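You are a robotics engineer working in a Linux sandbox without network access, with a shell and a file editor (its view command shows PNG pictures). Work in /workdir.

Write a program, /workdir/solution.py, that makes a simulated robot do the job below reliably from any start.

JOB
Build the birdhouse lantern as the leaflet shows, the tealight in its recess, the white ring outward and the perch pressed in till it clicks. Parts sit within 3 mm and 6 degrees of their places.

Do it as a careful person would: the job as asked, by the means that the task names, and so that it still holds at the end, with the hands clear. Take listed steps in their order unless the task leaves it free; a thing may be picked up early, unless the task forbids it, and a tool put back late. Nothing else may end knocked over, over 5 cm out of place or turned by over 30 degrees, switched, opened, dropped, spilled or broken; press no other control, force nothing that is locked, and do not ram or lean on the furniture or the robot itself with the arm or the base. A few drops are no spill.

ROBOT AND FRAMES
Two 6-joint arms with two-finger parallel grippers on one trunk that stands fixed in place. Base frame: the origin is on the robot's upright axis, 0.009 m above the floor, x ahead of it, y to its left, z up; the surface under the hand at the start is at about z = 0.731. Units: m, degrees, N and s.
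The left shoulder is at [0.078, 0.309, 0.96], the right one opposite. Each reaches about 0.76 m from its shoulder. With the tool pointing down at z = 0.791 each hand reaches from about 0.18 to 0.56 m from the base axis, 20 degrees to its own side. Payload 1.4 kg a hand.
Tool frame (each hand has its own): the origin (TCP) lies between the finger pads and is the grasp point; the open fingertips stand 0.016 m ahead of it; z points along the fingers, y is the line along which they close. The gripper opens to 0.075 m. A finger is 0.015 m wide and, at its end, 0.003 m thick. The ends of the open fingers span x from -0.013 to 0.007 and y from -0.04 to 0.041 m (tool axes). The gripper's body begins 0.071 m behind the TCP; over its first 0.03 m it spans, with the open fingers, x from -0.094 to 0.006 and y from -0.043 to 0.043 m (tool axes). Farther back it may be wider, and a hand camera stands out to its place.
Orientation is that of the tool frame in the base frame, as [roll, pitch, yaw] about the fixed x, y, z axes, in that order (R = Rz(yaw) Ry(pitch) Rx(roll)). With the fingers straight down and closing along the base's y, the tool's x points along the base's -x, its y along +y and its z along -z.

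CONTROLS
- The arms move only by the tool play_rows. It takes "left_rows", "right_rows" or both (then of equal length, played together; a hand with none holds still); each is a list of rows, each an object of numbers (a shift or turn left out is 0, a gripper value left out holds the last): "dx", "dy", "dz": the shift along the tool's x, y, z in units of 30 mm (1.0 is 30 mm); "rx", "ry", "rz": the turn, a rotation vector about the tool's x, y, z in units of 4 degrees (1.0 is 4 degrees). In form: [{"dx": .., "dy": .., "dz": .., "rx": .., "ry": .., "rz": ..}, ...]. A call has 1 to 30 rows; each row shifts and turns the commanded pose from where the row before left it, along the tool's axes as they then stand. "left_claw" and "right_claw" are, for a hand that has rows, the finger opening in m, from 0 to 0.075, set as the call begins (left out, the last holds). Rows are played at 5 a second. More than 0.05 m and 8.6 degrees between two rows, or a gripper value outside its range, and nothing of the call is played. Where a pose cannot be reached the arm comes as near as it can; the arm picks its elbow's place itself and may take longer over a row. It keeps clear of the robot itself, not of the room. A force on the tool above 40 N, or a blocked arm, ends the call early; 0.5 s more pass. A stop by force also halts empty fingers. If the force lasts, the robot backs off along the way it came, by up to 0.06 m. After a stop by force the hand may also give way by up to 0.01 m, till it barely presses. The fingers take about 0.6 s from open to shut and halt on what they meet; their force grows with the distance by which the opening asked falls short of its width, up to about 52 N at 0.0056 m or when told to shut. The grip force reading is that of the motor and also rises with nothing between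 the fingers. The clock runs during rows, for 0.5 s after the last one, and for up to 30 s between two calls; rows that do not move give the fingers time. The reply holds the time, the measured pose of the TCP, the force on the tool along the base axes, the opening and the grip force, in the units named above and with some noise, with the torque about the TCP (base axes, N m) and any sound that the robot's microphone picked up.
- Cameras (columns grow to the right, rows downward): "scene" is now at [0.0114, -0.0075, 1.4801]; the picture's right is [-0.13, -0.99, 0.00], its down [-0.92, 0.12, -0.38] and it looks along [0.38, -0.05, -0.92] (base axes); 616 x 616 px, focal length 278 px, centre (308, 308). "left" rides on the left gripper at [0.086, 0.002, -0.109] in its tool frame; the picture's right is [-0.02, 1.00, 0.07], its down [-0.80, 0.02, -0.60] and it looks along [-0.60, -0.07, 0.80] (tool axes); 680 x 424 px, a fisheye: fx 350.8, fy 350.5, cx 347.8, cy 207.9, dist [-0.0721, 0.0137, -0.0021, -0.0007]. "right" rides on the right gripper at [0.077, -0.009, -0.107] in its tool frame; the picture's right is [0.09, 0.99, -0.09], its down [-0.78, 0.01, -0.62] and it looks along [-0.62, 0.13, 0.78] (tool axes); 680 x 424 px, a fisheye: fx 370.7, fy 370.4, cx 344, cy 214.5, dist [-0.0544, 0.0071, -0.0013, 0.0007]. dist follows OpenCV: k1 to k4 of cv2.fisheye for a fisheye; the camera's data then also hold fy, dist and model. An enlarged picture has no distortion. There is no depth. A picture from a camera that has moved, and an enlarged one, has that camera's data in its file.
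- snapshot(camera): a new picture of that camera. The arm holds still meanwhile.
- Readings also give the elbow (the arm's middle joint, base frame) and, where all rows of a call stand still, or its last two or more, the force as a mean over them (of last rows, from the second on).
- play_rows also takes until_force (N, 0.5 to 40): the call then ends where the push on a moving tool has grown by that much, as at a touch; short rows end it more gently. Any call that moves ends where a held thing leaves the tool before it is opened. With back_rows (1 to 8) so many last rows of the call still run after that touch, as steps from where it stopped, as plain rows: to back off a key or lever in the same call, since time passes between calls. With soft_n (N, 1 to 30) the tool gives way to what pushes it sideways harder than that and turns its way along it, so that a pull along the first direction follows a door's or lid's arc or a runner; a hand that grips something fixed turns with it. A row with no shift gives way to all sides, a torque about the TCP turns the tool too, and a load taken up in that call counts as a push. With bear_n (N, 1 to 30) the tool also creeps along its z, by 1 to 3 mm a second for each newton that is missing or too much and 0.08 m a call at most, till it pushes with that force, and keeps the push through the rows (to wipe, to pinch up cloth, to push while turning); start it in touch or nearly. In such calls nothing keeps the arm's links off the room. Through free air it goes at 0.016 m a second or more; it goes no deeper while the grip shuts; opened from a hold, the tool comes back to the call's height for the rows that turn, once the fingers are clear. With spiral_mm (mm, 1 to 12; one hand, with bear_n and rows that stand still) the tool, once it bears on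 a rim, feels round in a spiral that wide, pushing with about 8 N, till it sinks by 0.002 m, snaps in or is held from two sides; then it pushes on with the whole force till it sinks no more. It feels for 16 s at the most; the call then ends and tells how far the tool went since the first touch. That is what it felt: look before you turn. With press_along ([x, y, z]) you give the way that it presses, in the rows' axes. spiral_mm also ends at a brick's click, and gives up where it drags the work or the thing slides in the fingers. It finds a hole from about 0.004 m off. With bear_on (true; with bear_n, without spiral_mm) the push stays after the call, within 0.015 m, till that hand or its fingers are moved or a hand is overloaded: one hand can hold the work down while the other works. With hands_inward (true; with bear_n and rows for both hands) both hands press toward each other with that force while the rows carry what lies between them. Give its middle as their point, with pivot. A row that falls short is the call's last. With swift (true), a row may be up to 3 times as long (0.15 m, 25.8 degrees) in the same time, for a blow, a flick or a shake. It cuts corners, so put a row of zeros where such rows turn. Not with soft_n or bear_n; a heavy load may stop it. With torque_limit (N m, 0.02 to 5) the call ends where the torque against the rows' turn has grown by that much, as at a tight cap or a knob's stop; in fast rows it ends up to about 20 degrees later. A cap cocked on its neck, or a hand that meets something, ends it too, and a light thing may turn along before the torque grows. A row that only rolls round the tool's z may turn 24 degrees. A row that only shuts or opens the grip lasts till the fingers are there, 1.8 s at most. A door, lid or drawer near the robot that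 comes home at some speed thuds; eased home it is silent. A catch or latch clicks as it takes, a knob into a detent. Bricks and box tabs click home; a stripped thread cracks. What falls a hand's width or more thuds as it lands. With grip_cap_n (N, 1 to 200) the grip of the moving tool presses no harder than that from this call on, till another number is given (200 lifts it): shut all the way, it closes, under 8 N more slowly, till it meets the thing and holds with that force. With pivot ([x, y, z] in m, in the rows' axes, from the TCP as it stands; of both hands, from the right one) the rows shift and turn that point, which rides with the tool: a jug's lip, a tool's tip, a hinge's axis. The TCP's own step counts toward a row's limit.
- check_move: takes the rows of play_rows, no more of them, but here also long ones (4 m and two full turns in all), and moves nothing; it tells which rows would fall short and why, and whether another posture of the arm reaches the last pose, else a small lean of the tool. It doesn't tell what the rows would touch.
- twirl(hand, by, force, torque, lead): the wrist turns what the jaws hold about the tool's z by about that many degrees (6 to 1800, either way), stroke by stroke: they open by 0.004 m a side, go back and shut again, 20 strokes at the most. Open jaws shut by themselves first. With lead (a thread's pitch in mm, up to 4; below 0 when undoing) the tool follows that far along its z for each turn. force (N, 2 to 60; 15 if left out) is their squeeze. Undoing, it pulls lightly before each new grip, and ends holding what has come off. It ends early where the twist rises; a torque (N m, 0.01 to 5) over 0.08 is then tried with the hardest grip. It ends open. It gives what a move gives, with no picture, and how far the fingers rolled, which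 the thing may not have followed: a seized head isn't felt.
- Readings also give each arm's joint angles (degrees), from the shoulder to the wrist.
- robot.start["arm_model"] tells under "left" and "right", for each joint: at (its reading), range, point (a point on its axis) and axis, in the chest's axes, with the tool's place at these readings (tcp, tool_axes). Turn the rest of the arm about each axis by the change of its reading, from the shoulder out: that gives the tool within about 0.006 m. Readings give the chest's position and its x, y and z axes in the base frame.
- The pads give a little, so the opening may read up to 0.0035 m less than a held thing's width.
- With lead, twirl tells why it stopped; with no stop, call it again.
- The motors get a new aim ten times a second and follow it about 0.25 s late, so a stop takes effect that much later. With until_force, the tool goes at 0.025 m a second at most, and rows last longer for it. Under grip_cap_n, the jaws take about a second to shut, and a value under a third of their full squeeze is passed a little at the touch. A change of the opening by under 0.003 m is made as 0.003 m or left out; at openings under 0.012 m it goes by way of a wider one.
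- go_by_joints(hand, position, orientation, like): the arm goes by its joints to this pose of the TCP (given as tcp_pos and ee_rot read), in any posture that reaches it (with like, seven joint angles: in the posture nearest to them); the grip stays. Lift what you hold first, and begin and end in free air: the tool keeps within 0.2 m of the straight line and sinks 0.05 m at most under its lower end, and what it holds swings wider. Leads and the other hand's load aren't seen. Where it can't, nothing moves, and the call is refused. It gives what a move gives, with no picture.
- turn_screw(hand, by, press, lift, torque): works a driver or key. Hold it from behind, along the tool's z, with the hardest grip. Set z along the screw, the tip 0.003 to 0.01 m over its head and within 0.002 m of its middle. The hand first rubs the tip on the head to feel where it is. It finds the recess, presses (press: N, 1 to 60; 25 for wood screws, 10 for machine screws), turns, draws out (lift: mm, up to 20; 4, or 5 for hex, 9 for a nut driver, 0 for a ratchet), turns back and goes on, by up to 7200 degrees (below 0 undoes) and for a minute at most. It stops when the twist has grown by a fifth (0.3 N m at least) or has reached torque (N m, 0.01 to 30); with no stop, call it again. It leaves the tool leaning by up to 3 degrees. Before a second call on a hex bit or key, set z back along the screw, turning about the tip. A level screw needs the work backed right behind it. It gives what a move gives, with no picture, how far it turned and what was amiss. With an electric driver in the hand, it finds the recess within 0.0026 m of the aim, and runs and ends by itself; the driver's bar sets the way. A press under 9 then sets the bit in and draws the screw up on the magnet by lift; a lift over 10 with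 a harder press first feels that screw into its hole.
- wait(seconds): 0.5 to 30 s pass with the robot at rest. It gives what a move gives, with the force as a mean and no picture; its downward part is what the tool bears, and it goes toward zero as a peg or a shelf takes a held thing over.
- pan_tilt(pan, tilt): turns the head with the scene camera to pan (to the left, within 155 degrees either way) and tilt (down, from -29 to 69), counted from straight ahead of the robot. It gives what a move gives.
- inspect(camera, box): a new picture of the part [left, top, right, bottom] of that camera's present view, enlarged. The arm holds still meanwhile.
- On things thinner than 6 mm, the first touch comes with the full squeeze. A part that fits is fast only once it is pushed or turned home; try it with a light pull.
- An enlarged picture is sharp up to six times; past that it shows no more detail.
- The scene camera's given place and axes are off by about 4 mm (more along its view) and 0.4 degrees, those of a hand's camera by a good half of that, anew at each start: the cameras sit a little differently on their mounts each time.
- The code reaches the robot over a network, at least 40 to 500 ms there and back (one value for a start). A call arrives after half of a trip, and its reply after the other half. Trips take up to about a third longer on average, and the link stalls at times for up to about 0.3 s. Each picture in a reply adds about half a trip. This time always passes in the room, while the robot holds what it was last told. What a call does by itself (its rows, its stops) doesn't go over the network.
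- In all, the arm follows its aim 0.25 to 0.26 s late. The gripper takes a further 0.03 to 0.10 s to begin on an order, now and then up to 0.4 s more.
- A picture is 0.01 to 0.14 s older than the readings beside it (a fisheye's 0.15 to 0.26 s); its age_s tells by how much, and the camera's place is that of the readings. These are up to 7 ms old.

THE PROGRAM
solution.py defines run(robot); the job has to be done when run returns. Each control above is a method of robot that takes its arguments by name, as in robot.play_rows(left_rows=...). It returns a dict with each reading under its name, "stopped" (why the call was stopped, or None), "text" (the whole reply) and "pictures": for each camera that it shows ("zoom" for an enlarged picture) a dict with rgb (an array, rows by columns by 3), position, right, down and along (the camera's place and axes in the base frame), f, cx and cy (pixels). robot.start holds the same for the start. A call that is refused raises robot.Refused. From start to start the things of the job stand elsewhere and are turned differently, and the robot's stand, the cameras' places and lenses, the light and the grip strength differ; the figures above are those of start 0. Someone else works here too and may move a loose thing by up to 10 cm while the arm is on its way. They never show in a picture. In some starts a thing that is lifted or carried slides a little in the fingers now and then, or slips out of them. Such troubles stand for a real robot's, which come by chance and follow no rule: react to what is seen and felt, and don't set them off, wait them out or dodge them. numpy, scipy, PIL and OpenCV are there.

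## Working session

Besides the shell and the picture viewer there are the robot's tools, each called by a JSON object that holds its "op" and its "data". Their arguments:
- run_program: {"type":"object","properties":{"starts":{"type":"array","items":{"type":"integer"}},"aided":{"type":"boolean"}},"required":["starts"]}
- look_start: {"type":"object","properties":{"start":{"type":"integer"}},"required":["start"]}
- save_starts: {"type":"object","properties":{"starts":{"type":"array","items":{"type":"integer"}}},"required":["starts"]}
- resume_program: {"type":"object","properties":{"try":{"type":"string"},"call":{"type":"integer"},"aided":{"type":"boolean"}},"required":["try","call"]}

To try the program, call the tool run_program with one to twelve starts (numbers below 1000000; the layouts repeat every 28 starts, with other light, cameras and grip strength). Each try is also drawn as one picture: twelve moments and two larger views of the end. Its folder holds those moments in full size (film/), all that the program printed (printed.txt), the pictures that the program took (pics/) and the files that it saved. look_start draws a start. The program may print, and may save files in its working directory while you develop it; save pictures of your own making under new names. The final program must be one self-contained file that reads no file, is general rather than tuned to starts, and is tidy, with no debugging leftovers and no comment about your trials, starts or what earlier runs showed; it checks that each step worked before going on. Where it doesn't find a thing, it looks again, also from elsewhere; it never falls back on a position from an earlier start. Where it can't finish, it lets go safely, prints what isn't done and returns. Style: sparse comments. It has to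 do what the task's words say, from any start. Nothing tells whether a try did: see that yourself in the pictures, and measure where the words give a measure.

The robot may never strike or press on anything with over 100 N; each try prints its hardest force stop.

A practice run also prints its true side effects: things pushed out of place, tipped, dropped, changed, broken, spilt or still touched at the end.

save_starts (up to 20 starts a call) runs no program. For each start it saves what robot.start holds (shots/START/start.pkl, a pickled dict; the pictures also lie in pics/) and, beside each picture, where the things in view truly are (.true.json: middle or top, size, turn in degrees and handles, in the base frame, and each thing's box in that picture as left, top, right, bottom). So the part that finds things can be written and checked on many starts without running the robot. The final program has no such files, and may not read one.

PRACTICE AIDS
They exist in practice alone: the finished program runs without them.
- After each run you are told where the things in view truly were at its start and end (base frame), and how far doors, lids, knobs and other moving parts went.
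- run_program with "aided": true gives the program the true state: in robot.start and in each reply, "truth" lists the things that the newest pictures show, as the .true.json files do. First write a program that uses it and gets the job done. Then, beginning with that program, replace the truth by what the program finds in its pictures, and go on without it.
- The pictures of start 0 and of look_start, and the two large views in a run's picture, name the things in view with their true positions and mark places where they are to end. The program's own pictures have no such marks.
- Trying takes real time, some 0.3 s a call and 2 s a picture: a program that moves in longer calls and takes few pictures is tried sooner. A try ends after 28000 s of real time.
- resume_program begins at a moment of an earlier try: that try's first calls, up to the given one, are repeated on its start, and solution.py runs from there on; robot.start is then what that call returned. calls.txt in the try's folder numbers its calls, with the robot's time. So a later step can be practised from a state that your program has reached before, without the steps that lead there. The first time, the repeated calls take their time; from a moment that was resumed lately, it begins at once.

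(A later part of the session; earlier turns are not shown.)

```bash
cd /workdir && cat src/a_core.py src/e_robot.py
```

```text
"""Builds the birdhouse lantern: tealight, posts, walls, perch, roof and bird."""
import collections
import copy
import dataclasses
import functools
import itertools

import cv2
import numpy as np
from numpy.lib.stride_tricks import sliding_window_view
from scipy.linalg import block_diag
from scipy.spatial import Delaunay, KDTree
from scipy.spatial.transform import Rotation

HANDS = ("left", "right")
SIDE = {"left": 1.0, "right": -1.0}
X, Y, Z = np.eye(3)
DEG = np.pi / 180


class Trouble(Exception):
    """A step did not work."""


# ---------------------------------------------------------------- poses

def unit(v):
    v = np.asarray(v, float)
    return v / np.maximum(norm(v), 1e-12)[..., None]


def turn(vector):
    return Rotation.from_rotvec(np.array(vector, float)).as_matrix()


def turn_vector(R):
    return Rotation.from_matrix(np.array(R)).as_rotvec()


def pose(p=(0, 0, 0), R=np.eye(3)):
    p, R = np.asarray(p, float), np.asarray(R, float)
    T = np.zeros(np.broadcast_shapes(p.shape[:-1], R.shape[:-2]) + (4, 4))
    T[..., :3, :3], T[..., :3, 3], T[..., 3, 3] = R, p, 1
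    return T


def upright(p, yaw):
    return pose(p, turn(Z * yaw))


def inverse(T):
    R = np.swapaxes(T[..., :3, :3], -1, -2)
    return pose(-(R @ T[..., :3, 3:])[..., 0], R)


def apply(T, points):
    points = np.asarray(points, float)
    if points.ndim == 1:
        return T[..., :3, :3] @ points + T[..., :3, 3]
    return points @ np.swapaxes(T[..., :3, :3], -1, -2) + T[..., None, :3, 3]


def shifted(T, shift):
    return pose(T[..., :3, 3] + shift, T[..., :3, :3])


def nudged(T, step):
    """T shifted by step[:3] and turned about its own origin by step[3:], in base axes."""
    return pose(T[..., :3, 3] + step[..., :3], turn(step[..., 3:]) @ T[..., :3, :3])


def gap(A, B):
    """The step that takes A to B."""
    R = B[..., :3, :3] @ np.swapaxes(A[..., :3, :3], -1, -2)
    return np.concatenate([B[..., :3, 3] - A[..., :3, 3], turn_vector(R)], -1)


def yaw_of(T):
    return np.arctan2(T[1, 0], T[0, 0])


def lean_of(T):
    return np.arccos(np.clip(T[..., 2, 2], -1, 1))


def wrap(angle, period=2 * np.pi):
    return (angle + period / 2) % period - period / 2


def norm(v):
    return np.sqrt(np.einsum("...i,...i", v, v))


def grid(*axes):
    return np.stack(np.meshgrid(*axes, indexing="ij"), -1).reshape(-1, len(axes))


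class Body:
    """Something with a pose. It may ride on another body."""

    def __init__(self, seat, parent=None):
        self.seat, self.parent = seat, parent

    @property
    def T(self):
        return self.parent.T @ self.seat if self.parent else self.seat

    @property
    def origin(self):
        return self.T[:3, 3]

    @property
    def chain(self):
        return [self] + (self.parent.chain if self.parent else [])

    def put(self, T):
        self.seat = inverse(self.parent.T) @ T if self.parent else T

    def ride(self, parent):
        T, self.parent = self.T, parent
        self.put(T)

    def doubt(self, sigmas, frame=None):
        """The covariance of a step of this body, from spreads (mm, degrees) along a frame's axes."""
        frame = self.T if frame is None else frame
        M = np.kron(np.eye(2), frame[:3, :3])
        M[:3, 3:] = np.cross(frame[:3, :3].T, self.origin - frame[:3, 3]).T
        M = M * np.maximum(sigmas, 0.003) * np.repeat([0.001, DEG], 3)
        return M @ M.T


# ---------------------------------------------------------------- arm kinematics

DOWN = np.diag([-1.0, 1.0, -1.0])
UPPER_ARM, FOREARM, FOREARM_BEND = 0.264, np.hypot(0.245, 0.06), np.arctan2(0.245, 0.06)
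SHOULDER_OUT, WRIST_LINK = 0.02, 0.074
WRIST_TO_TCP = np.array([0.044, 0, 0.1663])
JOINT_LOW = np.array([-100, -88, -88, -178, -88, -118]) * DEG
JOINT_HIGH = np.array([100, 118, 85, -2, 88, 118]) * DEG
JOINT_STIFFNESS = np.array([280, 280, 200, 12, 12, 10])


def arm_base(hand):
    return np.array([0.06, 0.3 * SIDE[hand], 0.96])


def joints_of(hand, T):
    """Joint angles for tool poses T, and how far the elbow is from stretching out (m)."""
    R = T[..., :3, :3]
    w = T[..., :3, 3] - R @ WRIST_TO_TCP - arm_base(hand)
    swing = np.arctan2(w[..., 1], w[..., 0])
    c, s = np.cos(swing)[..., None], np.sin(swing)[..., None]
    M = R @ DOWN
    out, across = c * M[..., 0, :] + s * M[..., 1, :], c * M[..., 1, :] - s * M[..., 0, :]
    pitch = np.arctan2(out[..., 2], M[..., 2, 2])
    side = -np.arcsin(np.clip(across[..., 2], -1, 1))
    roll = np.arctan2(across[..., 0], across[..., 1])
    r = np.hypot(w[..., 0], w[..., 1]) + WRIST_LINK * np.sin(pitch) - SHOULDER_OUT
    h = w[..., 2] + WRIST_LINK * np.cos(pitch)
    d = np.hypot(r, h)
    bend = np.arccos(np.clip((d * d - UPPER_ARM ** 2 - FOREARM ** 2) / (2 * UPPER_ARM * FOREARM), -1, 1))
    lift = np.arctan2(r, h) - np.arctan2(FOREARM * np.sin(bend), UPPER_ARM + FOREARM * np.cos(bend))
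    elbow = bend - FOREARM_BEND
    q = np.stack([swing, lift, elbow, wrap(pitch - lift - elbow), side, roll], -1)
    return q, UPPER_ARM + FOREARM - d


def arm_points(hand, q):
    """Shoulder, elbow and both wrist joints for joint angles q."""
    out = np.stack([np.cos(q[..., 0]), np.sin(q[..., 0]), 0 * q[..., 0]], -1)
    points = [arm_base(hand) + SHOULDER_OUT * out]
    angles = (q[..., 1], q[..., 1] + q[..., 2] + FOREARM_BEND, q[..., 1:4].sum(-1) + np.pi)
    for length, a in zip((UPPER_ARM, FOREARM, WRIST_LINK), angles):
        points.append(points[-1] + length * (np.sin(a)[..., None] * out + np.cos(a)[..., None] * Z))
    return np.stack(points, -2)


def tool_at(hand, q):
    angles = np.stack([q[..., 0], q[..., 1:4].sum(-1), q[..., 4]], -1)
    R = Rotation.from_euler("ZYX", angles).as_matrix() @ turn(q[..., 5:] * Z) @ DOWN
    return pose(arm_points(hand, q)[..., 3, :] + R @ WRIST_TO_TCP, R)


def joint_axes(hand, T):
    """A point on each joint's axis and that axis, with the tool at T."""
    q = joints_of(hand, T)[0]
    shoulder, elbow, wrist, knuckle = arm_points(hand, q)
    across = turn(Z * q[0]) @ Y
    side = turn(Z * q[0]) @ turn(Y * q[1:4].sum()) @ X
    return (np.array([arm_base(hand), shoulder, elbow, wrist, knuckle, knuckle]),
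            np.array([Z, across, across, across, side, -T[:3, 2]]))


def joint_moves(hand, T):
    """The step of the tool at T for a turn of each joint."""
    points, axes = joint_axes(hand, T)
    return np.c_[np.cross(axes, T[:3, 3] - points), axes]


def lead_for(hand, T, force):
    """The step by which the command has to lead the tool at T for it to push with that force."""
    moves = joint_moves(hand, T)
    return (moves[:, :3] @ force / JOINT_STIFFNESS) @ moves


def joint_room(hand, T):
    """How far the poses T are inside the arm's range, as an angle; below 0 where out of reach."""
    q, slack = joints_of(hand, T)
    room = np.minimum(q - JOINT_LOW, JOINT_HIGH - q).min(-1)
    return np.minimum(room, (slack - 0.002) * 8)


# ---------------------------------------------------------------- cameras

OPPONENT = np.array([[0.33, 0.34, 0.33], [0.9, -0.9, 0], [0.45, 0.45, -0.9]], np.float32).T


class View(Body):
    """A picture with its lens and the pose of its camera."""

    def __init__(self, rgb, seat, f, centre, dist=None, parent=None):
        super().__init__(seat, parent)
        self.rgb, self.f, self.centre, self.dist = rgb, np.ones(2) * f, np.asarray(centre, float), dist
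        self.size = np.array(rgb.shape[1::-1])
        self.colours = cv2.GaussianBlur(rgb.astype(np.float32), (0, 0), 0.6) @ OPPONENT

    @classmethod
    def of(cls, picture):
        axes = np.column_stack([picture["right"], picture["down"], picture["along"]])
        return cls(np.ascontiguousarray(picture["rgb"], np.uint8), pose(picture["position"], turn(turn_vector(axes))),
                   (picture["f"], picture.get("fy", picture["f"])), (picture["cx"] - 0.5, picture["cy"] - 0.5),
                   picture["dist"] if picture.get("model") == "fisheye" else None)

    def shrunk(self, factor):
        rgb = cv2.resize(self.rgb, None, fx=factor, fy=factor, interpolation=cv2.INTER_AREA)
        return View(rgb, np.eye(4), self.f * factor, (self.centre + 0.5) * factor - 0.5, self.dist, self)

    def project(self, points):
        local = apply(inverse(self.T), points)
        flat = local[..., :2] / np.maximum(local[..., 2:], 1e-4)
        if self.dist is not None:
            r = np.maximum(norm(flat), 1e-9)
            a = np.arctan(r)
            flat = flat * (a * np.polyval([*self.dist[::-1], 1], a * a) / r)[..., None]
        return flat * self.f + self.centre

    def rays(self, uv):
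        flat = (np.asarray(uv, float) - self.centre) / self.f
        if self.dist is not None:
            a = r = np.maximum(norm(flat), 1e-9)
            for _ in range(8):
                a = r / np.polyval([*self.dist[::-1], 1], a * a)
            flat = flat * (np.tan(np.minimum(a, 1.5)) / r)[..., None]
        return unit(np.concatenate([flat, np.ones_like(flat[..., :1])], -1)) @ self.T[:3, :3].T

    def on_level(self, uv, z):
        rays = self.rays(uv)
        return self.origin + rays * ((z - self.origin[2]) / rays[..., 2])[..., None]

    def sees(self, points, margin=0):
        uv = self.project(points)
        ahead = unit(points - self.origin) @ self.T[:3, 2] > 0.55
        return np.all((uv >= margin) & (uv <= self.size - 1 - margin), -1) & ahead

    def density(self, point):
        """Pixels to the metre at that point."""
        return self.f[0] / norm(point - self.origin)


# ---------------------------------------------------------------- the robot

WIDE_OPEN, FINGERTIP = 0.075, 0.016
HAND_MASS_AT = np.array([-0.03, 0, -0.11])
# sections through a finger: z, how far it reaches along x, its thickness, and a margin (mm)
FINGER_RIBS = [(16, -5, 3, 0.5), (8, -14, 4, 0.5), (0, -22, 6, 1), (-10, -33, 8, 2), (-20, -44, 13, 2.5), (-30, -57, 18, 3),
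               (-42, -86, 24, 3), (-58, -92, 26, 3)]
FINGER_BALLS = [(x, side * y, z, margin) for z, end, back, margin in FINGER_RIBS
                for x in np.linspace(end, 6, 2 + (6 - end) // 24) for side in (1, -1) for y in (0.5, back)]
FINGER_BALLS += [(x, side * y, z, margin) for a, b in zip(FINGER_RIBS, FINGER_RIBS[1:])
                 for z, end, back, margin in np.linspace(a, b, 2 + int(norm(np.subtract(a, b)[:2]) / (4 + 2 * a[3])))[1:-1]
                 for x, y in ((end, 0.5), (6, back)) for side in (1, -1)]
HAND_BALLS = np.array(FINGER_BALLS + [(x, y, -73, 15) for x in (-82, -56, -32, -6) for y in (-32, 0, 32)]
                      + [(-44, 0, z, 31) for z in (-100, -125, -150, -170)] + [(-78, 0, -96, 21), (90, -3, -120, 27)]
                      + [(x, 0, -120, 9) for x in (-5, 12, 29, 46, 63)]) / 1000


def hand_balls(opening):
    """Middles and radii of balls that cover a hand, in its tool frame."""
    sides = np.sign(HAND_BALLS[:, 1]) * (np.arange(len(HAND_BALLS)) < len(FINGER_BALLS))
    return HAND_BALLS[:, :3] + np.multiply.outer(opening, np.outer(sides, Y / 2)), HAND_BALLS[:, 3]


def hand_parts(opening, tool=None):
    return [Part(kind, pose(Y * side * opening / 2), 1.0, tool) for kind, side in (("finger", 1), ("thumb", -1), ("palm", 0))]


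def limb_balls(hand, T):
    """Middles and radii of balls that cover an arm from its shoulder to its wrist."""
    q = joints_of(hand, T)[0]
    shoulder, elbow, wrist, knuckle = np.moveaxis(arm_points(hand, q), -2, 0)
    across = np.stack([-np.sin(q[..., 0]), np.cos(q[..., 0]), 0 * q[..., 0]], -1)
    motor = np.cross(across, unit(wrist - knuckle))
    crook = elbow + 0.06 * np.cross(unit(wrist - elbow), across)
    middles = [a + (b - a) * t for a, b in ((shoulder, elbow), (crook, wrist)) for t in np.linspace(0, 1, 7)]
    middles += [knuckle + 0.06 * motor, (wrist + knuckle) / 2 + 0.05 * motor]
    return np.stack(middles, -2), np.array([0.048] * 9 + [0.04] * 5 + [0.04, 0.034])


class Errors:
    """A running estimate of how far the tools truly are from their readings.

    Shared by the arms: shift, yaw and scale of the scene camera's world. For each arm: joint offsets, play and
    sag under gravity, and a remainder that holds only near the posture of the last look.
    """

    SHARED = [0.007, 0.007, 0.006, 0.5 * DEG, 0.011]
    OWN = np.r_[np.array([0.5, 0.5, 0.5, 1.3, 1.3, 1.3, 0.35, 0.35, 0.35, 1, 1, 3, 3]) * DEG, np.ones(9)]

    def __init__(self, eye):
        self.eye, self.anchors = eye, {hand: np.zeros(6) for hand in HANDS}
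        self.covariance = np.diag(np.r_[self.SHARED, self.OWN, self.OWN] ** 2)
        self.state = np.zeros(len(self.covariance))
        self.columns = dict(zip(HANDS, np.split(np.arange(5, len(self.state)), 2)))
        for columns in self.columns.values():
            self.state[columns[6:9]] = 0.9 * DEG

    def kinship(self, hand, read):
        return np.exp(-(norm(joints_of(hand, read)[0] - self.anchors[hand]) / 0.7) ** 2)

    def rates(self, hand, read):
        points, axes = joint_axes(hand, read)
        out = read[:3, 3] - self.eye
        joints = joint_moves(hand, read).T
        levers = (np.cross(apply(read, HAND_MASS_AT) - points, -Z) * axes).sum(1)
        loaded = np.tanh(levers[3:] / (0.02, 0.02, 0.008))
        remainder = np.c_[joints * np.r_[0.15, 0.1, 0.1, 0.8 - 0.6 * loaded ** 2] * DEG, np.eye(6, 3) * 5e-4]
        J = np.zeros((6, len(self.state)))
        J[:3, :3], J[:, 3], J[:3, 4] = np.eye(3), np.r_[np.cross(Z, out), Z], out
        J[:, self.columns[hand]] = np.c_[joints, joints[:, 3:] * loaded, (joints * levers)[:, 1:5],
                                         remainder * self.kinship(hand, read)]
        return J

    def offset(self, hand, read):
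        return self.rates(hand, read) @ self.state

    def expect(self, arms):
        """Moves on to a look from the arms' present postures and gives the joint doubt of their poses."""
        for arm in arms:
            kin, local = self.kinship(arm.hand, arm.read), self.columns[arm.hand][13:]
            self.state[local] *= kin
            self.covariance[local] *= kin
            self.covariance[:, local] *= kin
            self.covariance[local, local] += 1 - 0.7 * kin ** 2
            self.anchors[arm.hand] = joints_of(arm.hand, arm.read)[0]
        J = np.vstack([self.rates(arm.hand, arm.read) for arm in arms])
        return J @ self.covariance @ J.T

    def learn(self, arms, before, after):
        """Takes in the poses that a look gave the arms, and how it narrowed their doubt."""
        J = np.vstack([self.rates(arm.hand, arm.read) for arm in arms])
        gain = self.covariance @ J.T @ np.linalg.inv(before)
        self.state += gain @ (np.concatenate([gap(arm.read, arm.T) for arm in arms]) - J @ self.state)
        narrowed = self.covariance - gain @ (before - after) @ gain.T
        self.covariance = (narrowed + narrowed.T) / 2

    def take_scale(self):
        """The factor by which the scene camera's world has to grow; it then counts as done."""
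        factor, self.state[4] = 1 / (1 + self.state[4]), 0
        return factor


class Arm(Body):
    """One arm. Its pose is the true one of its tool, as far as that is known."""

    def __init__(self, hand, robot, errors):
        super().__init__(np.eye(4))
        self.hand, self.robot, self.errors = hand, robot, errors
        self.load, self.other, self.squeezing = None, None, False
        self.note(robot.start)
        self.aim, self.mount = self.read, Body(np.eye(4), self)
        self.lens = self.mounted(robot.start["pictures"][hand])

    def note(self, reply):
        angles = reply[self.hand + "_ee_rot"]
        self.read = pose(reply[self.hand + "_tcp_pos"], Rotation.from_euler("xyz", angles, degrees=True).as_matrix())
        self.opening, self.force = reply[self.hand + "_grip_width"], np.array(reply[self.hand + "_wrist_force"])
        self.reckon()

    def reckon(self):
        self.seat = nudged(self.read, self.errors.offset(self.hand, self.read))

    def at(self, T):
        double = copy.copy(self)
        double.seat = T
        return double

    def setting(self, T):
        """The reading at which the tool truly is at T."""
        read = T
        for _ in range(3):
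            read = nudged(T, -self.errors.offset(self.hand, read))
        return read

    def mounted(self, picture):
        view = View.of(picture)
        view.seat, view.parent = inverse(self.read) @ view.seat, self.mount
        return view

    def backlash(self):
        """How far a touch may move the tool within the play of its wrist, as a covariance."""
        moves = joint_moves(self.hand, self.read)[3:] * DEG
        return moves.T @ moves

    def hides(self, points, eye):
        middles, radii = limb_balls(self.hand, self.T)
        rays = unit(points - eye)
        along = np.clip(rays @ (middles - eye).T, 0.03, norm(points - eye)[:, None])
        hidden = (norm(eye + along[..., None] * rays[:, None] - middles) < radii).any(1)
        for part in hand_parts(self.opening, self):
            hidden[~hidden] = part.hides(points[~hidden], eye + 0.02 * rays[~hidden])
        return hidden

    def distance(self, points):
        middles, radii = limb_balls(self.hand, self.T)
        limbs = (norm(points[..., None, :] - middles) - radii).min(-1)
        return np.min([limbs] + [part.distance(points) for part in hand_parts(self.opening, self)], 0)

    def rows(self, aims):
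        poses = np.array([self.aim, *aims])
        steps, self.aim = inverse(poses[:-1]) @ poses[1:], poses[-1]
        return [dict(zip(("dx", "dy", "dz", "rx", "ry", "rz"), map(float, row)))
                for row in np.c_[steps[:, :3, 3] / 0.03, turn_vector(steps[:, :3, :3]) / (4 * DEG)]]

    def play(self, *paths, **options):
        """Sends the commanded pose along a path, and that of the other arm along a second. Gives the last reply."""
        arms = (self, self.other)
        for first in range(0, len(paths[0]), 30):
            rows = {arm.hand + "_rows": arm.rows(path[first:first + 30]) for arm, path in zip(arms, paths)}
            reply = self.robot.play_rows(**rows, **options)
            cut = reply["stopped"] or "out of reach" in reply["text"]
            for arm in arms:
                arm.note(reply)
                if cut and arm.hand + "_rows" in rows:
                    arm.aim = arm.read
            for arm in arms:
                if arm.load and (arm.opening < 0.001 or arm is self and "left the tool" in str(reply["stopped"])):
                    part, arm.load = arm.load, None
                    part.lose()
                    raise Trouble(f"the {part.kind} slipped out of the fingers")
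            if cut:
                break
        return reply

    def move(self, T, stride=0.02, **options):
        """Takes the tool straight to T."""
        step = gap(self.read, self.setting(T))
        count = int(max(norm(step[:3]) / stride, norm(step[3:]) / (5 * DEG))) + 1
        return self.play(nudged(self.aim, np.r_[1:count + 1, count][:, None] / count * step), **options)

    def steer(self, T, points=((0, 0, 0),), within=0.0008, tries=3):
        """Moves to T and works against the joints' friction till these points of the tool are in place."""
        for _ in range(tries):
            if self.move(T)["stopped"]:
                raise Trouble(f"the {self.hand} hand met something")
            if norm((apply(self.T, points) - apply(T, points)) * (1, 1, 0.5)).max() < within:
                break

    def ease(self, *ways):
        """Rocks the tool a little along each of these directions."""
        self.play([shifted(self.aim, way * reach) for way in ways for reach in (0.002, -0.002, 0.0012, -0.0006, 0)])

    def grip(self, opening, force=200):
        self.squeezing = opening == 0
        return self.play([self.aim] * 2, **{self.hand + "_claw": float(np.clip(opening, 0, WIDE_OPEN))}, grip_cap_n=force)
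```

```bash
cd /workdir && cat src/f_find.py src/g_site.py
```

```text
# ---------------------------------------------------------------- finding things on the bench

# the colour by which a thing is spotted, and the width of that patch (m)
PATCHES = {"floor": ("brown", 0.12), "roof": ("red", 0.12), "bird": ("blue", 0.022), "perch": ("red", 0.015),
           "tealight": ("white", 0.034), "gable wall": ("green", 0.06), "entrance wall": ("yellow", 0.06),
           "low wall": ("teal", 0.06)}
FLAT = [(90, 0, 0), (-90, 0, 0)]
RESTS = {"floor": [(0, 0, 0)], "post rack": [(0, 0, 0)], "roof": [(0, 0, 0), *FLAT], "bird": [(0, 0, 0), *FLAT], "perch": [(0, 0, 0)],
         "tealight": [(0, 0, 0)], "post": [(0, 0, 0), *FLAT, (0, 90, 0), (0, -90, 0)], "low wall": FLAT[:1],
         "gable wall": FLAT[:1], "entrance wall": FLAT}
HALF_TURN = np.diag([-1.0, -1, 1, 1])
FINE = (2, 1.2, 0.7, 0.4)
FOUND = 0.48


def overhead(views, f=700):
    """Joins pictures of the scene camera into one that looks straight down."""
    right = unit(views[0].T[:3, 0] * (1, 1, 0))
    R, size = np.column_stack([right, np.cross(-Z, right), -Z]), (int(1.8 * f), int(1.25 * f))
    centre, rgb = (size[0] / 2, size[1] + 0.12 * f), np.zeros((*size[::-1], 3), np.uint8)

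    def lens(focal, middle):
        return np.array([[focal, 0, middle[0]], [0, focal, middle[1]], [0, 0, 1]])

    for view in views:
        H = lens(f, centre) @ R.T @ view.T[:3, :3] @ np.linalg.inv(lens(view.f[0], view.centre))
        cv2.warpPerspective(view.rgb, H, size, rgb, borderMode=cv2.BORDER_TRANSPARENT)
    return View(rgb, pose(views[0].origin, R), f, centre)


def likeness(tracks):
    """How well fitted tracks agree with their pictures in edges and in colour, from 0 to 1."""
    tracks = [t for t in tracks if len(t.edges)]
    total = sum(t.extent for t in tracks)
    return sum(t.support * (0.4 + 0.6 * t.paint()) * t.extent for t in tracks) / (total + 0.005)


def best_first(scored):
    return sorted(scored, key=lambda entry: -entry[0])


def print_marks(view, leaflet):
    """How much a leaflet's face looks like paper with a bold title, from 0 to 1."""
    def face(across, up):
        return sample(view.rgb, view.project(leaflet.place(grid(across, up, [0]) @ LEAFLET_FACE / 1000))[None])[0]

    paper = np.median(face(range(-200, 200, 20), range(20, 300, 20)), 0)
    rim = np.mean(norm(face(range(-200, 200, 10), (14, 150, 286)) / paper - 1) < 0.25)
    title = face(range(-200, 0, 2), (298, 303, 308)).reshape(5, -1, 3)
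    ink = np.median((title.max(-1) < 0.72 * paper.max()).mean(1))
    return min(ink / 0.25, (1 - ink) / 0.2, 1) * min(rim / 0.7, 1) * (paper.min() > 0.68 * paper.max())


def find_leaflets(view, level):
    found, leaflets = [], []
    for u, v, swing in grid(np.linspace(0.06, 0.94, 9), np.linspace(0.3, 0.55, 4), (-45, -15, 15, 45)):
        foot = view.on_level(view.size * (u, v), level)
        part = Part("leaflet", upright(foot, np.arctan2(foot[1], foot[0]) + (swing - 90) * DEG))
        found.append((search(view, [part], part, part.doubt([40, 40, 20, 0, 0, 7]), (), 60), part))
    found = [(search(view, [p], p, p.doubt([12, 12, 20, 0, 0, 3]), (), 130) * print_marks(view, p), p)
             for _, p in best_first(found)[:60]]
    for score, part in best_first(found):
        part.rescale((view.origin[2] - level) / (view.origin[2] - part.origin[2]), view.origin)
        apart = all(norm(part.middle - p.middle) > 0.42 for p in leaflets) and norm(part.origin[:2]) > 0.5
        if score > 0.26 and apart and view.sees(part.middle):
            leaflets.append(part)
    return leaflets


def resting(kind, scale):
    """The poses in which a part can lie on the bench, the usual one first."""
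    R = turn(np.array(RESTS[kind]) * DEG)
    ends = SHAPES[kind].edges[:, 0] + np.array([1, -1])[:, None, None] * SHAPES[kind].edges[:, 1]
    return pose(-(ends.reshape(-1, 3) @ R[:, 2].T).min(0)[:, None] * Z * scale, R)


def face_ring(wall, views, blockers):
    """Turns the entrance wall round if the pictures show its white ring on the other face. Tells whether it did."""
    votes = 0.0
    for view in views:
        facing = -unit(wall.local(view.origin) - Z * 0.072)[1]
        band, paint = (wall.place(np.c_[ring(size, (0, 72)), np.full(24, 2.6 * np.sign(facing))] @ SIDEWAYS / 1000)
                       for size in (35, 52))
        shown = view.sees(band) & view.sees(paint) & ~np.any([b.hides(band, view.origin) for b in blockers], 0)
        band, paint = (sample(view.rgb, view.project(points)[None]) for points in (band, paint))
        shown &= paint_map(paint, "yellow")[0] > 0.5
        pale = band[0].min(1) / (band[0].max(1) + 1.0) - paint[0].min(1) / (paint[0].max(1) + 1.0)
        votes += (np.where(pale > 0.2, 1, -1) * shown).sum() * facing * (abs(facing) * view.density(wall.middle) > 300)
    if votes < -0.5:
        wall.seat = wall.seat @ HALF_TURN
    return votes < -0.5


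def face_grooves(post, views, blockers):
    """Turns a post by quarters till the notches in its top are where the pictures show them. Tells whether it did."""
    turns, scores = [post.at(post.T @ upright(0 * Z, k * np.pi / 2)) for k in range(4)], np.array([0.8, 0, 0, 0])
    for (k, option), view in itertools.product(enumerate(turns), views):
        track = Track(view, option, [option, *(b for b in blockers if b is not post)])
        if len(track.edges) and track.density > 3000:
            track.search(0.0004)
            track.misses()
            notch = (abs(track.edges[:, 0, :2]).min(1) < 0.003) & (track.edges[:, 0, 2] > 0.0799)
            scores[k] += (track.hits[notch] - 0.6).sum()
    post.put(turns[scores.argmax()].T)
    return scores.argmax() > 0


class Survey:
    """Pictures of the bench from the scene camera, in which things are found."""

    def __init__(self, wide, tiles, level, blockers):
        self.wide, self.tiles, self.level, self.blockers = wide, tiles, level, list(blockers)
        self.map = overhead([wide, *tiles])

    def refine(self, part, sigmas, others=(), spreads=FINE):
        tracks = [Track(tile, part, [part, *others, *self.blockers]) for tile in self.tiles]
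        fit(tracks, {part: part.doubt(sigmas, None if part.parent else pose(part.middle))}, spreads)
        return likeness(tracks)

    def seeds(self, part, near):
        """Shifts that would put the part on each patch of its colour, and their spread (mm)."""
        if part.kind in PATCHES:
            (colour, width), chart = PATCHES[part.kind], chart_of(self.map, 0.5)
            uv = 2 * chart.patches(colour, width * chart.view.f[0] / (self.map.origin[2] - self.level))
            mark, spread = part.place(part.shape.edges[part.shape.colours == colour, 0].mean(0)), 6 + 150 * width
            count = 120 if colour == "white" else 14
        else:
            uv = grid(*(np.arange(60, n, 120) for n in self.map.size))
            mark, spread, count = part.middle, 25, len(uv)
        spots = self.map.on_level(uv, mark[2])
        good = np.min([norm((spots - arm_base(hand))[:, :2]) for hand in HANDS], 0) < 0.8
        if near is not None:
            good &= norm((spots - near)[:, :2]) < 0.22
        for blocker in self.blockers:
            good &= ~blocker.hides(spots + Z * 0.015, self.map.origin)
        return spots[good][:count] - mark, spread

    def find(self, kind, scale, rests=(np.eye(4),), near=None, rise=0):
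        """Matches for a thing of that kind in one of these resting poses, each with its likeness, the best first."""
        found, distinct = [], []
        for rest, yaw in itertools.product(rests, range(0, SYMMETRY.get(kind, 360), 30)):
            model = Part(kind, upright(Z * self.level, yaw * DEG) @ rest, scale)
            shifts, spread = self.seeds(model, near)
            for shift in shifts:
                part = model.at(shifted(model.T, shift))
                doubt = part.doubt([spread, spread, rise, 0, 0, 7], pose(part.middle))
                found.append((search(self.map, [part], part, doubt, [part], 70), part))
        for _, part in best_first(found):
            if len(distinct) < 8 and all(norm(part.corners - p.corners).max() > 0.006 for p in distinct):
                distinct.append(part)
        return best_first((self.refine(part, [3, 3, rise, 0, 0, 4]) * self.openness(part), part) for part in distinct)

    def openness(self, part):
        """A factor that is below 1 for a match that would be mostly hidden."""
        shown, whole = (Track(self.map, part, [part, *blockers]).extent for blockers in (self.blockers, ()))
        return min(1.5 * shown / (whole + 0.001), 1)

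    def follow(self, group):
        """Looks for a thing and what rides on it where it was, then up to a hand's length away."""
        root, home, blockers = group[0], group[0].seat, [*group, *self.blockers]
        for spread, swing in ((3, 2), (40, 10)):
            search(self.map, group, root, root.doubt([spread, spread, 0, 0, 0, swing], pose(root.middle)), blockers, 90)
            tracks = [Track(tile, part, blockers) for tile in self.tiles for part in group]
            fit(tracks, {root: root.doubt([3, 3, 0, 0, 0, 3], pose(root.middle))}, FINE)
            if likeness(tracks) > FOUND:
                return True
            root.seat = home
        return False

    def best_of(self, options, sigmas, others=()):
        return best_first((self.refine(part, sigmas, others), part) for part in options)[0]

    def post_rack(self, scale):
        """The rack and its posts, each turned as its grooves show."""
        found = []
        for (_, match), yaw in itertools.product(self.find("post rack", scale), (0, np.pi)):
            rack = match.at(match.T @ upright(0 * Z, yaw))
            posts = [Part("post", spot(x, y, 16, 0, scale), scale, rack) for x, y in RACK_SOCKETS]
            found.append((np.mean([self.refine(post, [1, 1, 0, 0, 0, 4], [rack, *posts]) for post in posts]), rack, posts))
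        score, rack, posts = best_first(found)[0]
        for post in posts:
            others = [rack, *(p for p in posts if p is not post)]
            turns = [post.at(post.T @ upright(0 * Z, k * np.pi / 2)) for k in range(4)]
            post.put(self.best_of(turns, [0.3, 0.3, 0.5, 0, 0, 2], others)[1].T)
        return score, [rack, *posts]

    def wall_rack(self, scale):
        """The rack and its walls, the entrance wall turned as its white ring shows."""
        found = []
        for (_, gable), (x, y) in itertools.product(self.find("gable wall", scale, [pose(Z * 0.005)])[:2], RACK_SLOTS):
            rack = Part("wall rack", gable.T @ inverse(spot(x, y, 5, 0, scale)), scale)
            order = (("gable wall", x, y), ("entrance wall", -x, y), ("low wall", x, -y), ("low wall", -x, -y))
            parts = [rack] + [Part(kind, spot(a, b, 5, 0, scale), scale, rack) for kind, a, b in order]
            found.append((search(self.map, parts, rack, rack.doubt([8, 8, 0, 0, 0, 4], gable.T), parts, 130), parts))
        parts = best_first(found)[0][1]
        self.refine(parts[0], [3, 3, 0, 0, 0, 2], parts)
        for wall in parts[1:]:
            search(self.map, [wall], wall, wall.doubt([4, 0.3, 0, 3, 0, 0.5]), parts)
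        score = np.mean([self.refine(wall, [2, 0.4, 0, 2, 0, 0.7], parts) for wall in parts[1:]])
        face_ring(parts[2], self.tiles, parts)
        return score, parts

    def kit(self):
        """All of the kit, the floor first."""
        eye = self.map.origin
        score, floor = self.find("floor", 1.0, rise=35)[0]
        floor.rescale((eye[2] - self.level) / (eye[2] - floor.origin[2]), eye)
        parts, scores = [floor], {"floor": score}
        for kind in ("roof", "wall rack", "post rack", "bird", "perch", "tealight"):
            if kind.endswith("rack"):
                scores[kind], group = self.wall_rack(floor.scale) if kind == "wall rack" else self.post_rack(floor.scale)
            else:
                scores[kind], *group = self.find(kind, floor.scale, resting(kind, floor.scale)[:1])[0]
            parts += group
            self.blockers += group
        self.scores = scores
        return parts


# ---------------------------------------------------------------- keeping track of the bench

WALLS = ("low wall", "gable wall", "entrance wall")
FACINGS = {"post": face_grooves, "entrance wall": face_ring}
SEEN = 0.42


def leeway(part, factor=1.0):
    """How far a part may have strayed since it was last seen, as a covariance."""
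    if isinstance(part.parent, Arm):
        return part.doubt([3, 0.4, 3, 0.9, 3.6, 0.9] if factor > 1 else [0.05] * 6, part.parent.T)
    if part.parent is None:
        return part.doubt(np.array([1, 1, 0, 0, 0, 0.08 / norm(part.shape.high - part.shape.low)]) * factor, pose(part.middle))
    sigmas = {"post": (0.3, 0.3, 0.05, 0.25, 0.25, 2), "tealight": (0.5, 0.5, 0.1, 0.1, 0.1, 0),
              "bird": (0.3, 0.3, 0.2, 1, 1, 2), "perch": (0.3, 0.2, 0.2, 2, 1, 1), "roof": (1, 1, 0.4, 0.3, 0.7, 0.7)}
    return part.doubt(np.array(sigmas.get(part.kind, (0.8, 0.3, 0.1, 0.7, 0.1, 0.4))) * factor)


class Site:
    """The robot and what it knows of the bench."""

    def __init__(self, robot):
        self.robot, self.head = robot, View.of(robot.start["pictures"]["scene"])
        self.errors = Errors(self.head.origin)
        self.arms = tuple(Arm(hand, robot, self.errors) for hand in HANDS)
        self.arms[0].other, self.arms[1].other = self.arms[::-1]
        self.level, self.scale = 0.74, 1.0
        self.parts, self.plate, self.leaflets, self.first_places = [], Part("plate", np.eye(4)), [], {}

    @property
    def things(self):
        return [*self.parts, *self.leaflets, self.plate]

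    def all_of(self, kind):
        return [part for part in self.parts if part.kind == kind]

    def riders(self, body):
        return [part for part in self.parts if body in part.chain]

    def on_bench(self, points):
        """Whether the points lie over the stretch of the bench that the kit was spread on."""
        corners = np.concatenate([part.corners for part in self.first_places.values()])
        return Delaunay((corners[:, None, :2] + ring(0.03, sides=4)).reshape(-1, 2)).find_simplex(points[..., :2]) >= 0

    def rescale(self, factor):
        eye = self.head.origin
        for part in (*self.parts, *self.leaflets, *self.first_places.values()):
            if isinstance(part.parent, Arm):
                part.put(shifted(part.T, (part.origin - part.parent.lens.origin) * (factor - 1)))
                part.scale *= factor
            else:
                part.rescale(factor, eye)
        self.level, self.scale = eye[2] + (self.level - eye[2]) * factor, self.scale * factor

    def enlarge(self, arm, box):
        """An enlarged picture from the arm's camera, or with no arm from the scene camera."""
        picture = self.robot.inspect(camera=arm.hand if arm else "scene", box=[int(v) for v in box])["pictures"]["zoom"]
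        return arm.mounted(picture) if arm else View.of(picture)

    def picture(self, arm, points, focus=()):
        """An enlarged picture of the points, as far as they are near those of the focus."""
        lens = arm.lens if arm else self.head
        uv = np.clip(lens.project(points), 0, lens.size)
        if len(focus):
            inner = lens.project(focus)
            uv = np.clip(uv, inner.min(0) - 90, inner.max(0) + 90)
        half = np.clip(np.ptp(uv, axis=0).max() / 2 + (36 if arm else 7), lens.size[0] / 12, lens.size[1] / 2)
        middle = np.clip((uv.min(0) + uv.max(0)) / 2, half, lens.size - half)
        return self.enlarge(arm, np.r_[middle - half, middle + half])

    def calibrate(self, arm):
        """Finds how the hand's camera truly sits, from its view of the fingers."""
        tracks = []
        for opening in (0.02, WIDE_OPEN):
            arm.grip(opening)
            view = self.picture(arm, apply(arm.T, grid([0], (-0.05, 0.05), (-0.01, 0.02))))
            view = View(np.uint8(np.sqrt(view.rgb * 255.0)), view.seat, view.f, view.centre, None, view.parent)
            tracks += [Track(view, part, [part]) for part in hand_parts(arm.opening, arm)[:2]]
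        fit(tracks, {arm.mount: arm.mount.doubt([2, 2, 3, 0.25, 0.25, 0.25], arm.lens.T)}, (2, 2, 1.5, 1, 0.6, 0.3, 0.2))

    def tracks(self, view, parts):
        blockers = [*self.things, *self.arms]
        return [t for part in parts if len((t := Track(view, part, blockers)).edges)]

    def look(self, parts, arms, scene=True, unsure=(), touching=False):
        """Fits the parts and the arms' poses to new pictures. Gives each part's likeness, if it is in sight.

        The parts in unsure are searched for some millimetres around; the others show where the cameras are.
        The poses of arms that are touching something hold only till they are next reckoned.
        """
        views = []
        for arm in [None] * scene + list(arms):
            tracks = self.tracks(arm.lens if arm else self.head, parts)
            if sum(t.extent for t in tracks) > (0.02 if arm else 0.07):
                points = [t.part.place(t.edges[:, 0]) for t in tracks]
                focus = [p for t, own in zip(tracks, points) if t.part in unsure for p in own]
                views.append(self.picture(arm, np.concatenate(points), focus))
        return self.study(views, parts, unsure, touching)

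    def reckon(self):
        for arm in self.arms:
            arm.reckon()

    def study(self, views, parts, unsure, touching=False):
        for part in parts:
            if part.home is not None:
                part.seat = nudged(part.home, gap(part.home, part.seat) / 2)
        before = self.errors.expect(self.arms)
        play = block_diag(*(arm.backlash() * (touching and arm.squeezing) for arm in self.arms))
        doubts = {self.arms: before + play} | {part: leeway(part, 3 if part in unsure else 1) for part in parts}
        focus = pose(np.mean([part.middle for part in parts], 0))
        doubts |= {view: view.doubt([0.2, 0.2, 2, 0.3, 0.3, 0], focus) for view in views if not view.parent}
        homes = {body: body.seat for body in (*self.arms, *parts, *views)}
        views = [view for view in views if self.register(view, parts, unsure, doubts, homes)]
        for part in unsure:
            self.seek(part, views, doubts[part])
            homes[part] = part.seat
        tracks = [t for view in views for t in self.tracks(view, parts)]
        after = fit(tracks, doubts, (1.2, 0.7, 0.4, 0.3), homes)[:12, :12]
        likenesses = {part: max(likeness([t]) for t in own) for part in parts
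                      if (own := [t for t in tracks if t.part is part and t.extent > 0.02])}
        if not touching:
            self.errors.learn(self.arms, before, after)
            self.rescale(self.errors.take_scale())
            self.reckon()
        for part in parts:
            if part.kind in FACINGS and part.home is None and FACINGS[part.kind](part, views, [*self.things, *self.arms]):
                raise Trouble(f"the {part.kind} faces another way")
        return likenesses

    def register(self, view, parts, unsure, doubts, homes):
        """Lines a picture up with the parts that stand still in it. Tells whether it can be used."""
        arm = view.chain[-1] if view.parent else None
        outside = [p for p in parts if arm not in p.chain and (arm or not isinstance(p.parent, Arm))]
        anchors = [p for p in outside if p not in unsure] or outside
        if not anchors:
            return True
        body = arm or anchors[0].chain[-1]
        doubt = body.doubt([2, 2, 0, 0, 0, 1], pose(anchors[0].middle))
        if arm:
            k = 6 * self.arms.index(arm)
            doubt = doubt + doubts[self.arms][k:k + 6, k:k + 6]
        for factor in (1, 4):
            search(view, anchors, body, doubt * factor, [*self.things, *self.arms])
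            tracks = self.tracks(view, anchors)
            fit(tracks, {body: doubt * factor}, (2, 1.2, 0.7), homes)
            if likeness(tracks) > SEEN:
                return True
            body.seat = homes[body]
        return False

    def seek(self, part, views, doubt):
        """Searches each picture for the part and keeps the pose that suits them all best."""
        starts, trials = [(1, 0, part.seat), (12, 0.1, part.seat)], []
        if isinstance(part.parent, Arm):
            starts += [(12, 0.18, pose(Z * 0.008, turn(Y * swivel * DEG)) @ shifted(part.seat, -Z * 0.008))
                       for swivel in (40, -40, 80, -80)]
        for (factor, handicap, home), view in [(starts[0], None), *itertools.product(starts, views)]:
            if factor > 1 and best_first(trials)[0][0] > 0.66:
                break
            part.seat = home
            if view:
                search(view, [part], part, doubt * factor, [*self.things, *self.arms], 100 if factor == 1 else 70)
            tracks = [t for v in views for t in self.tracks(v, [part])]
            fit(tracks, {part: doubt * factor}, (1.5, 0.9, 0.5), {part: home})
            trials.append((likeness(tracks) - handicap, part.seat))
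            if all(track.support > 0.87 for track in tracks):
                break
        part.seat = best_first(trials)[0][1]

    def survey(self):
        """New pictures of the whole bench."""
        wide = View.of(self.robot.snapshot(camera="scene")["pictures"]["scene"])
        corners = wide.centre + grid((-0.6, -0.21, 0.18), (-0.4, -0.01)) * wide.f
        tiles = [self.enlarge(None, np.r_[corner, corner + 0.42 * wide.f]) for corner in corners]
        return Survey(wide, tiles, self.level, [*self.leaflets, self.plate, *self.arms])

    def refind(self):
        """Checks where everything is and searches the bench for what has gone from its place."""
        survey = self.survey()
        for root in [part for part in self.parts if not part.parent and not part.lost]:
            group = sorted(self.riders(root), key=lambda part: len(part.chain))
            if survey.follow(group):
                survey.blockers += group
            else:
                root.lose()
        for part in [part for part in self.parts if part.lost]:
            matches = survey.find(part.kind, part.scale, resting(part.kind, part.scale), part.origin)
            if part.source:
                matches.append((survey.refine(part.source, [2, 1, 0.5, 2, 1, 2]), part.source))
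            for score, match in best_first(matches)[:1]:
                print('   refound', part.kind, score, match.origin, lean_of(match.T) / DEG)
                if score > FOUND:
                    part.parent, part.seat, part.lost = match.parent, match.seat, False
```

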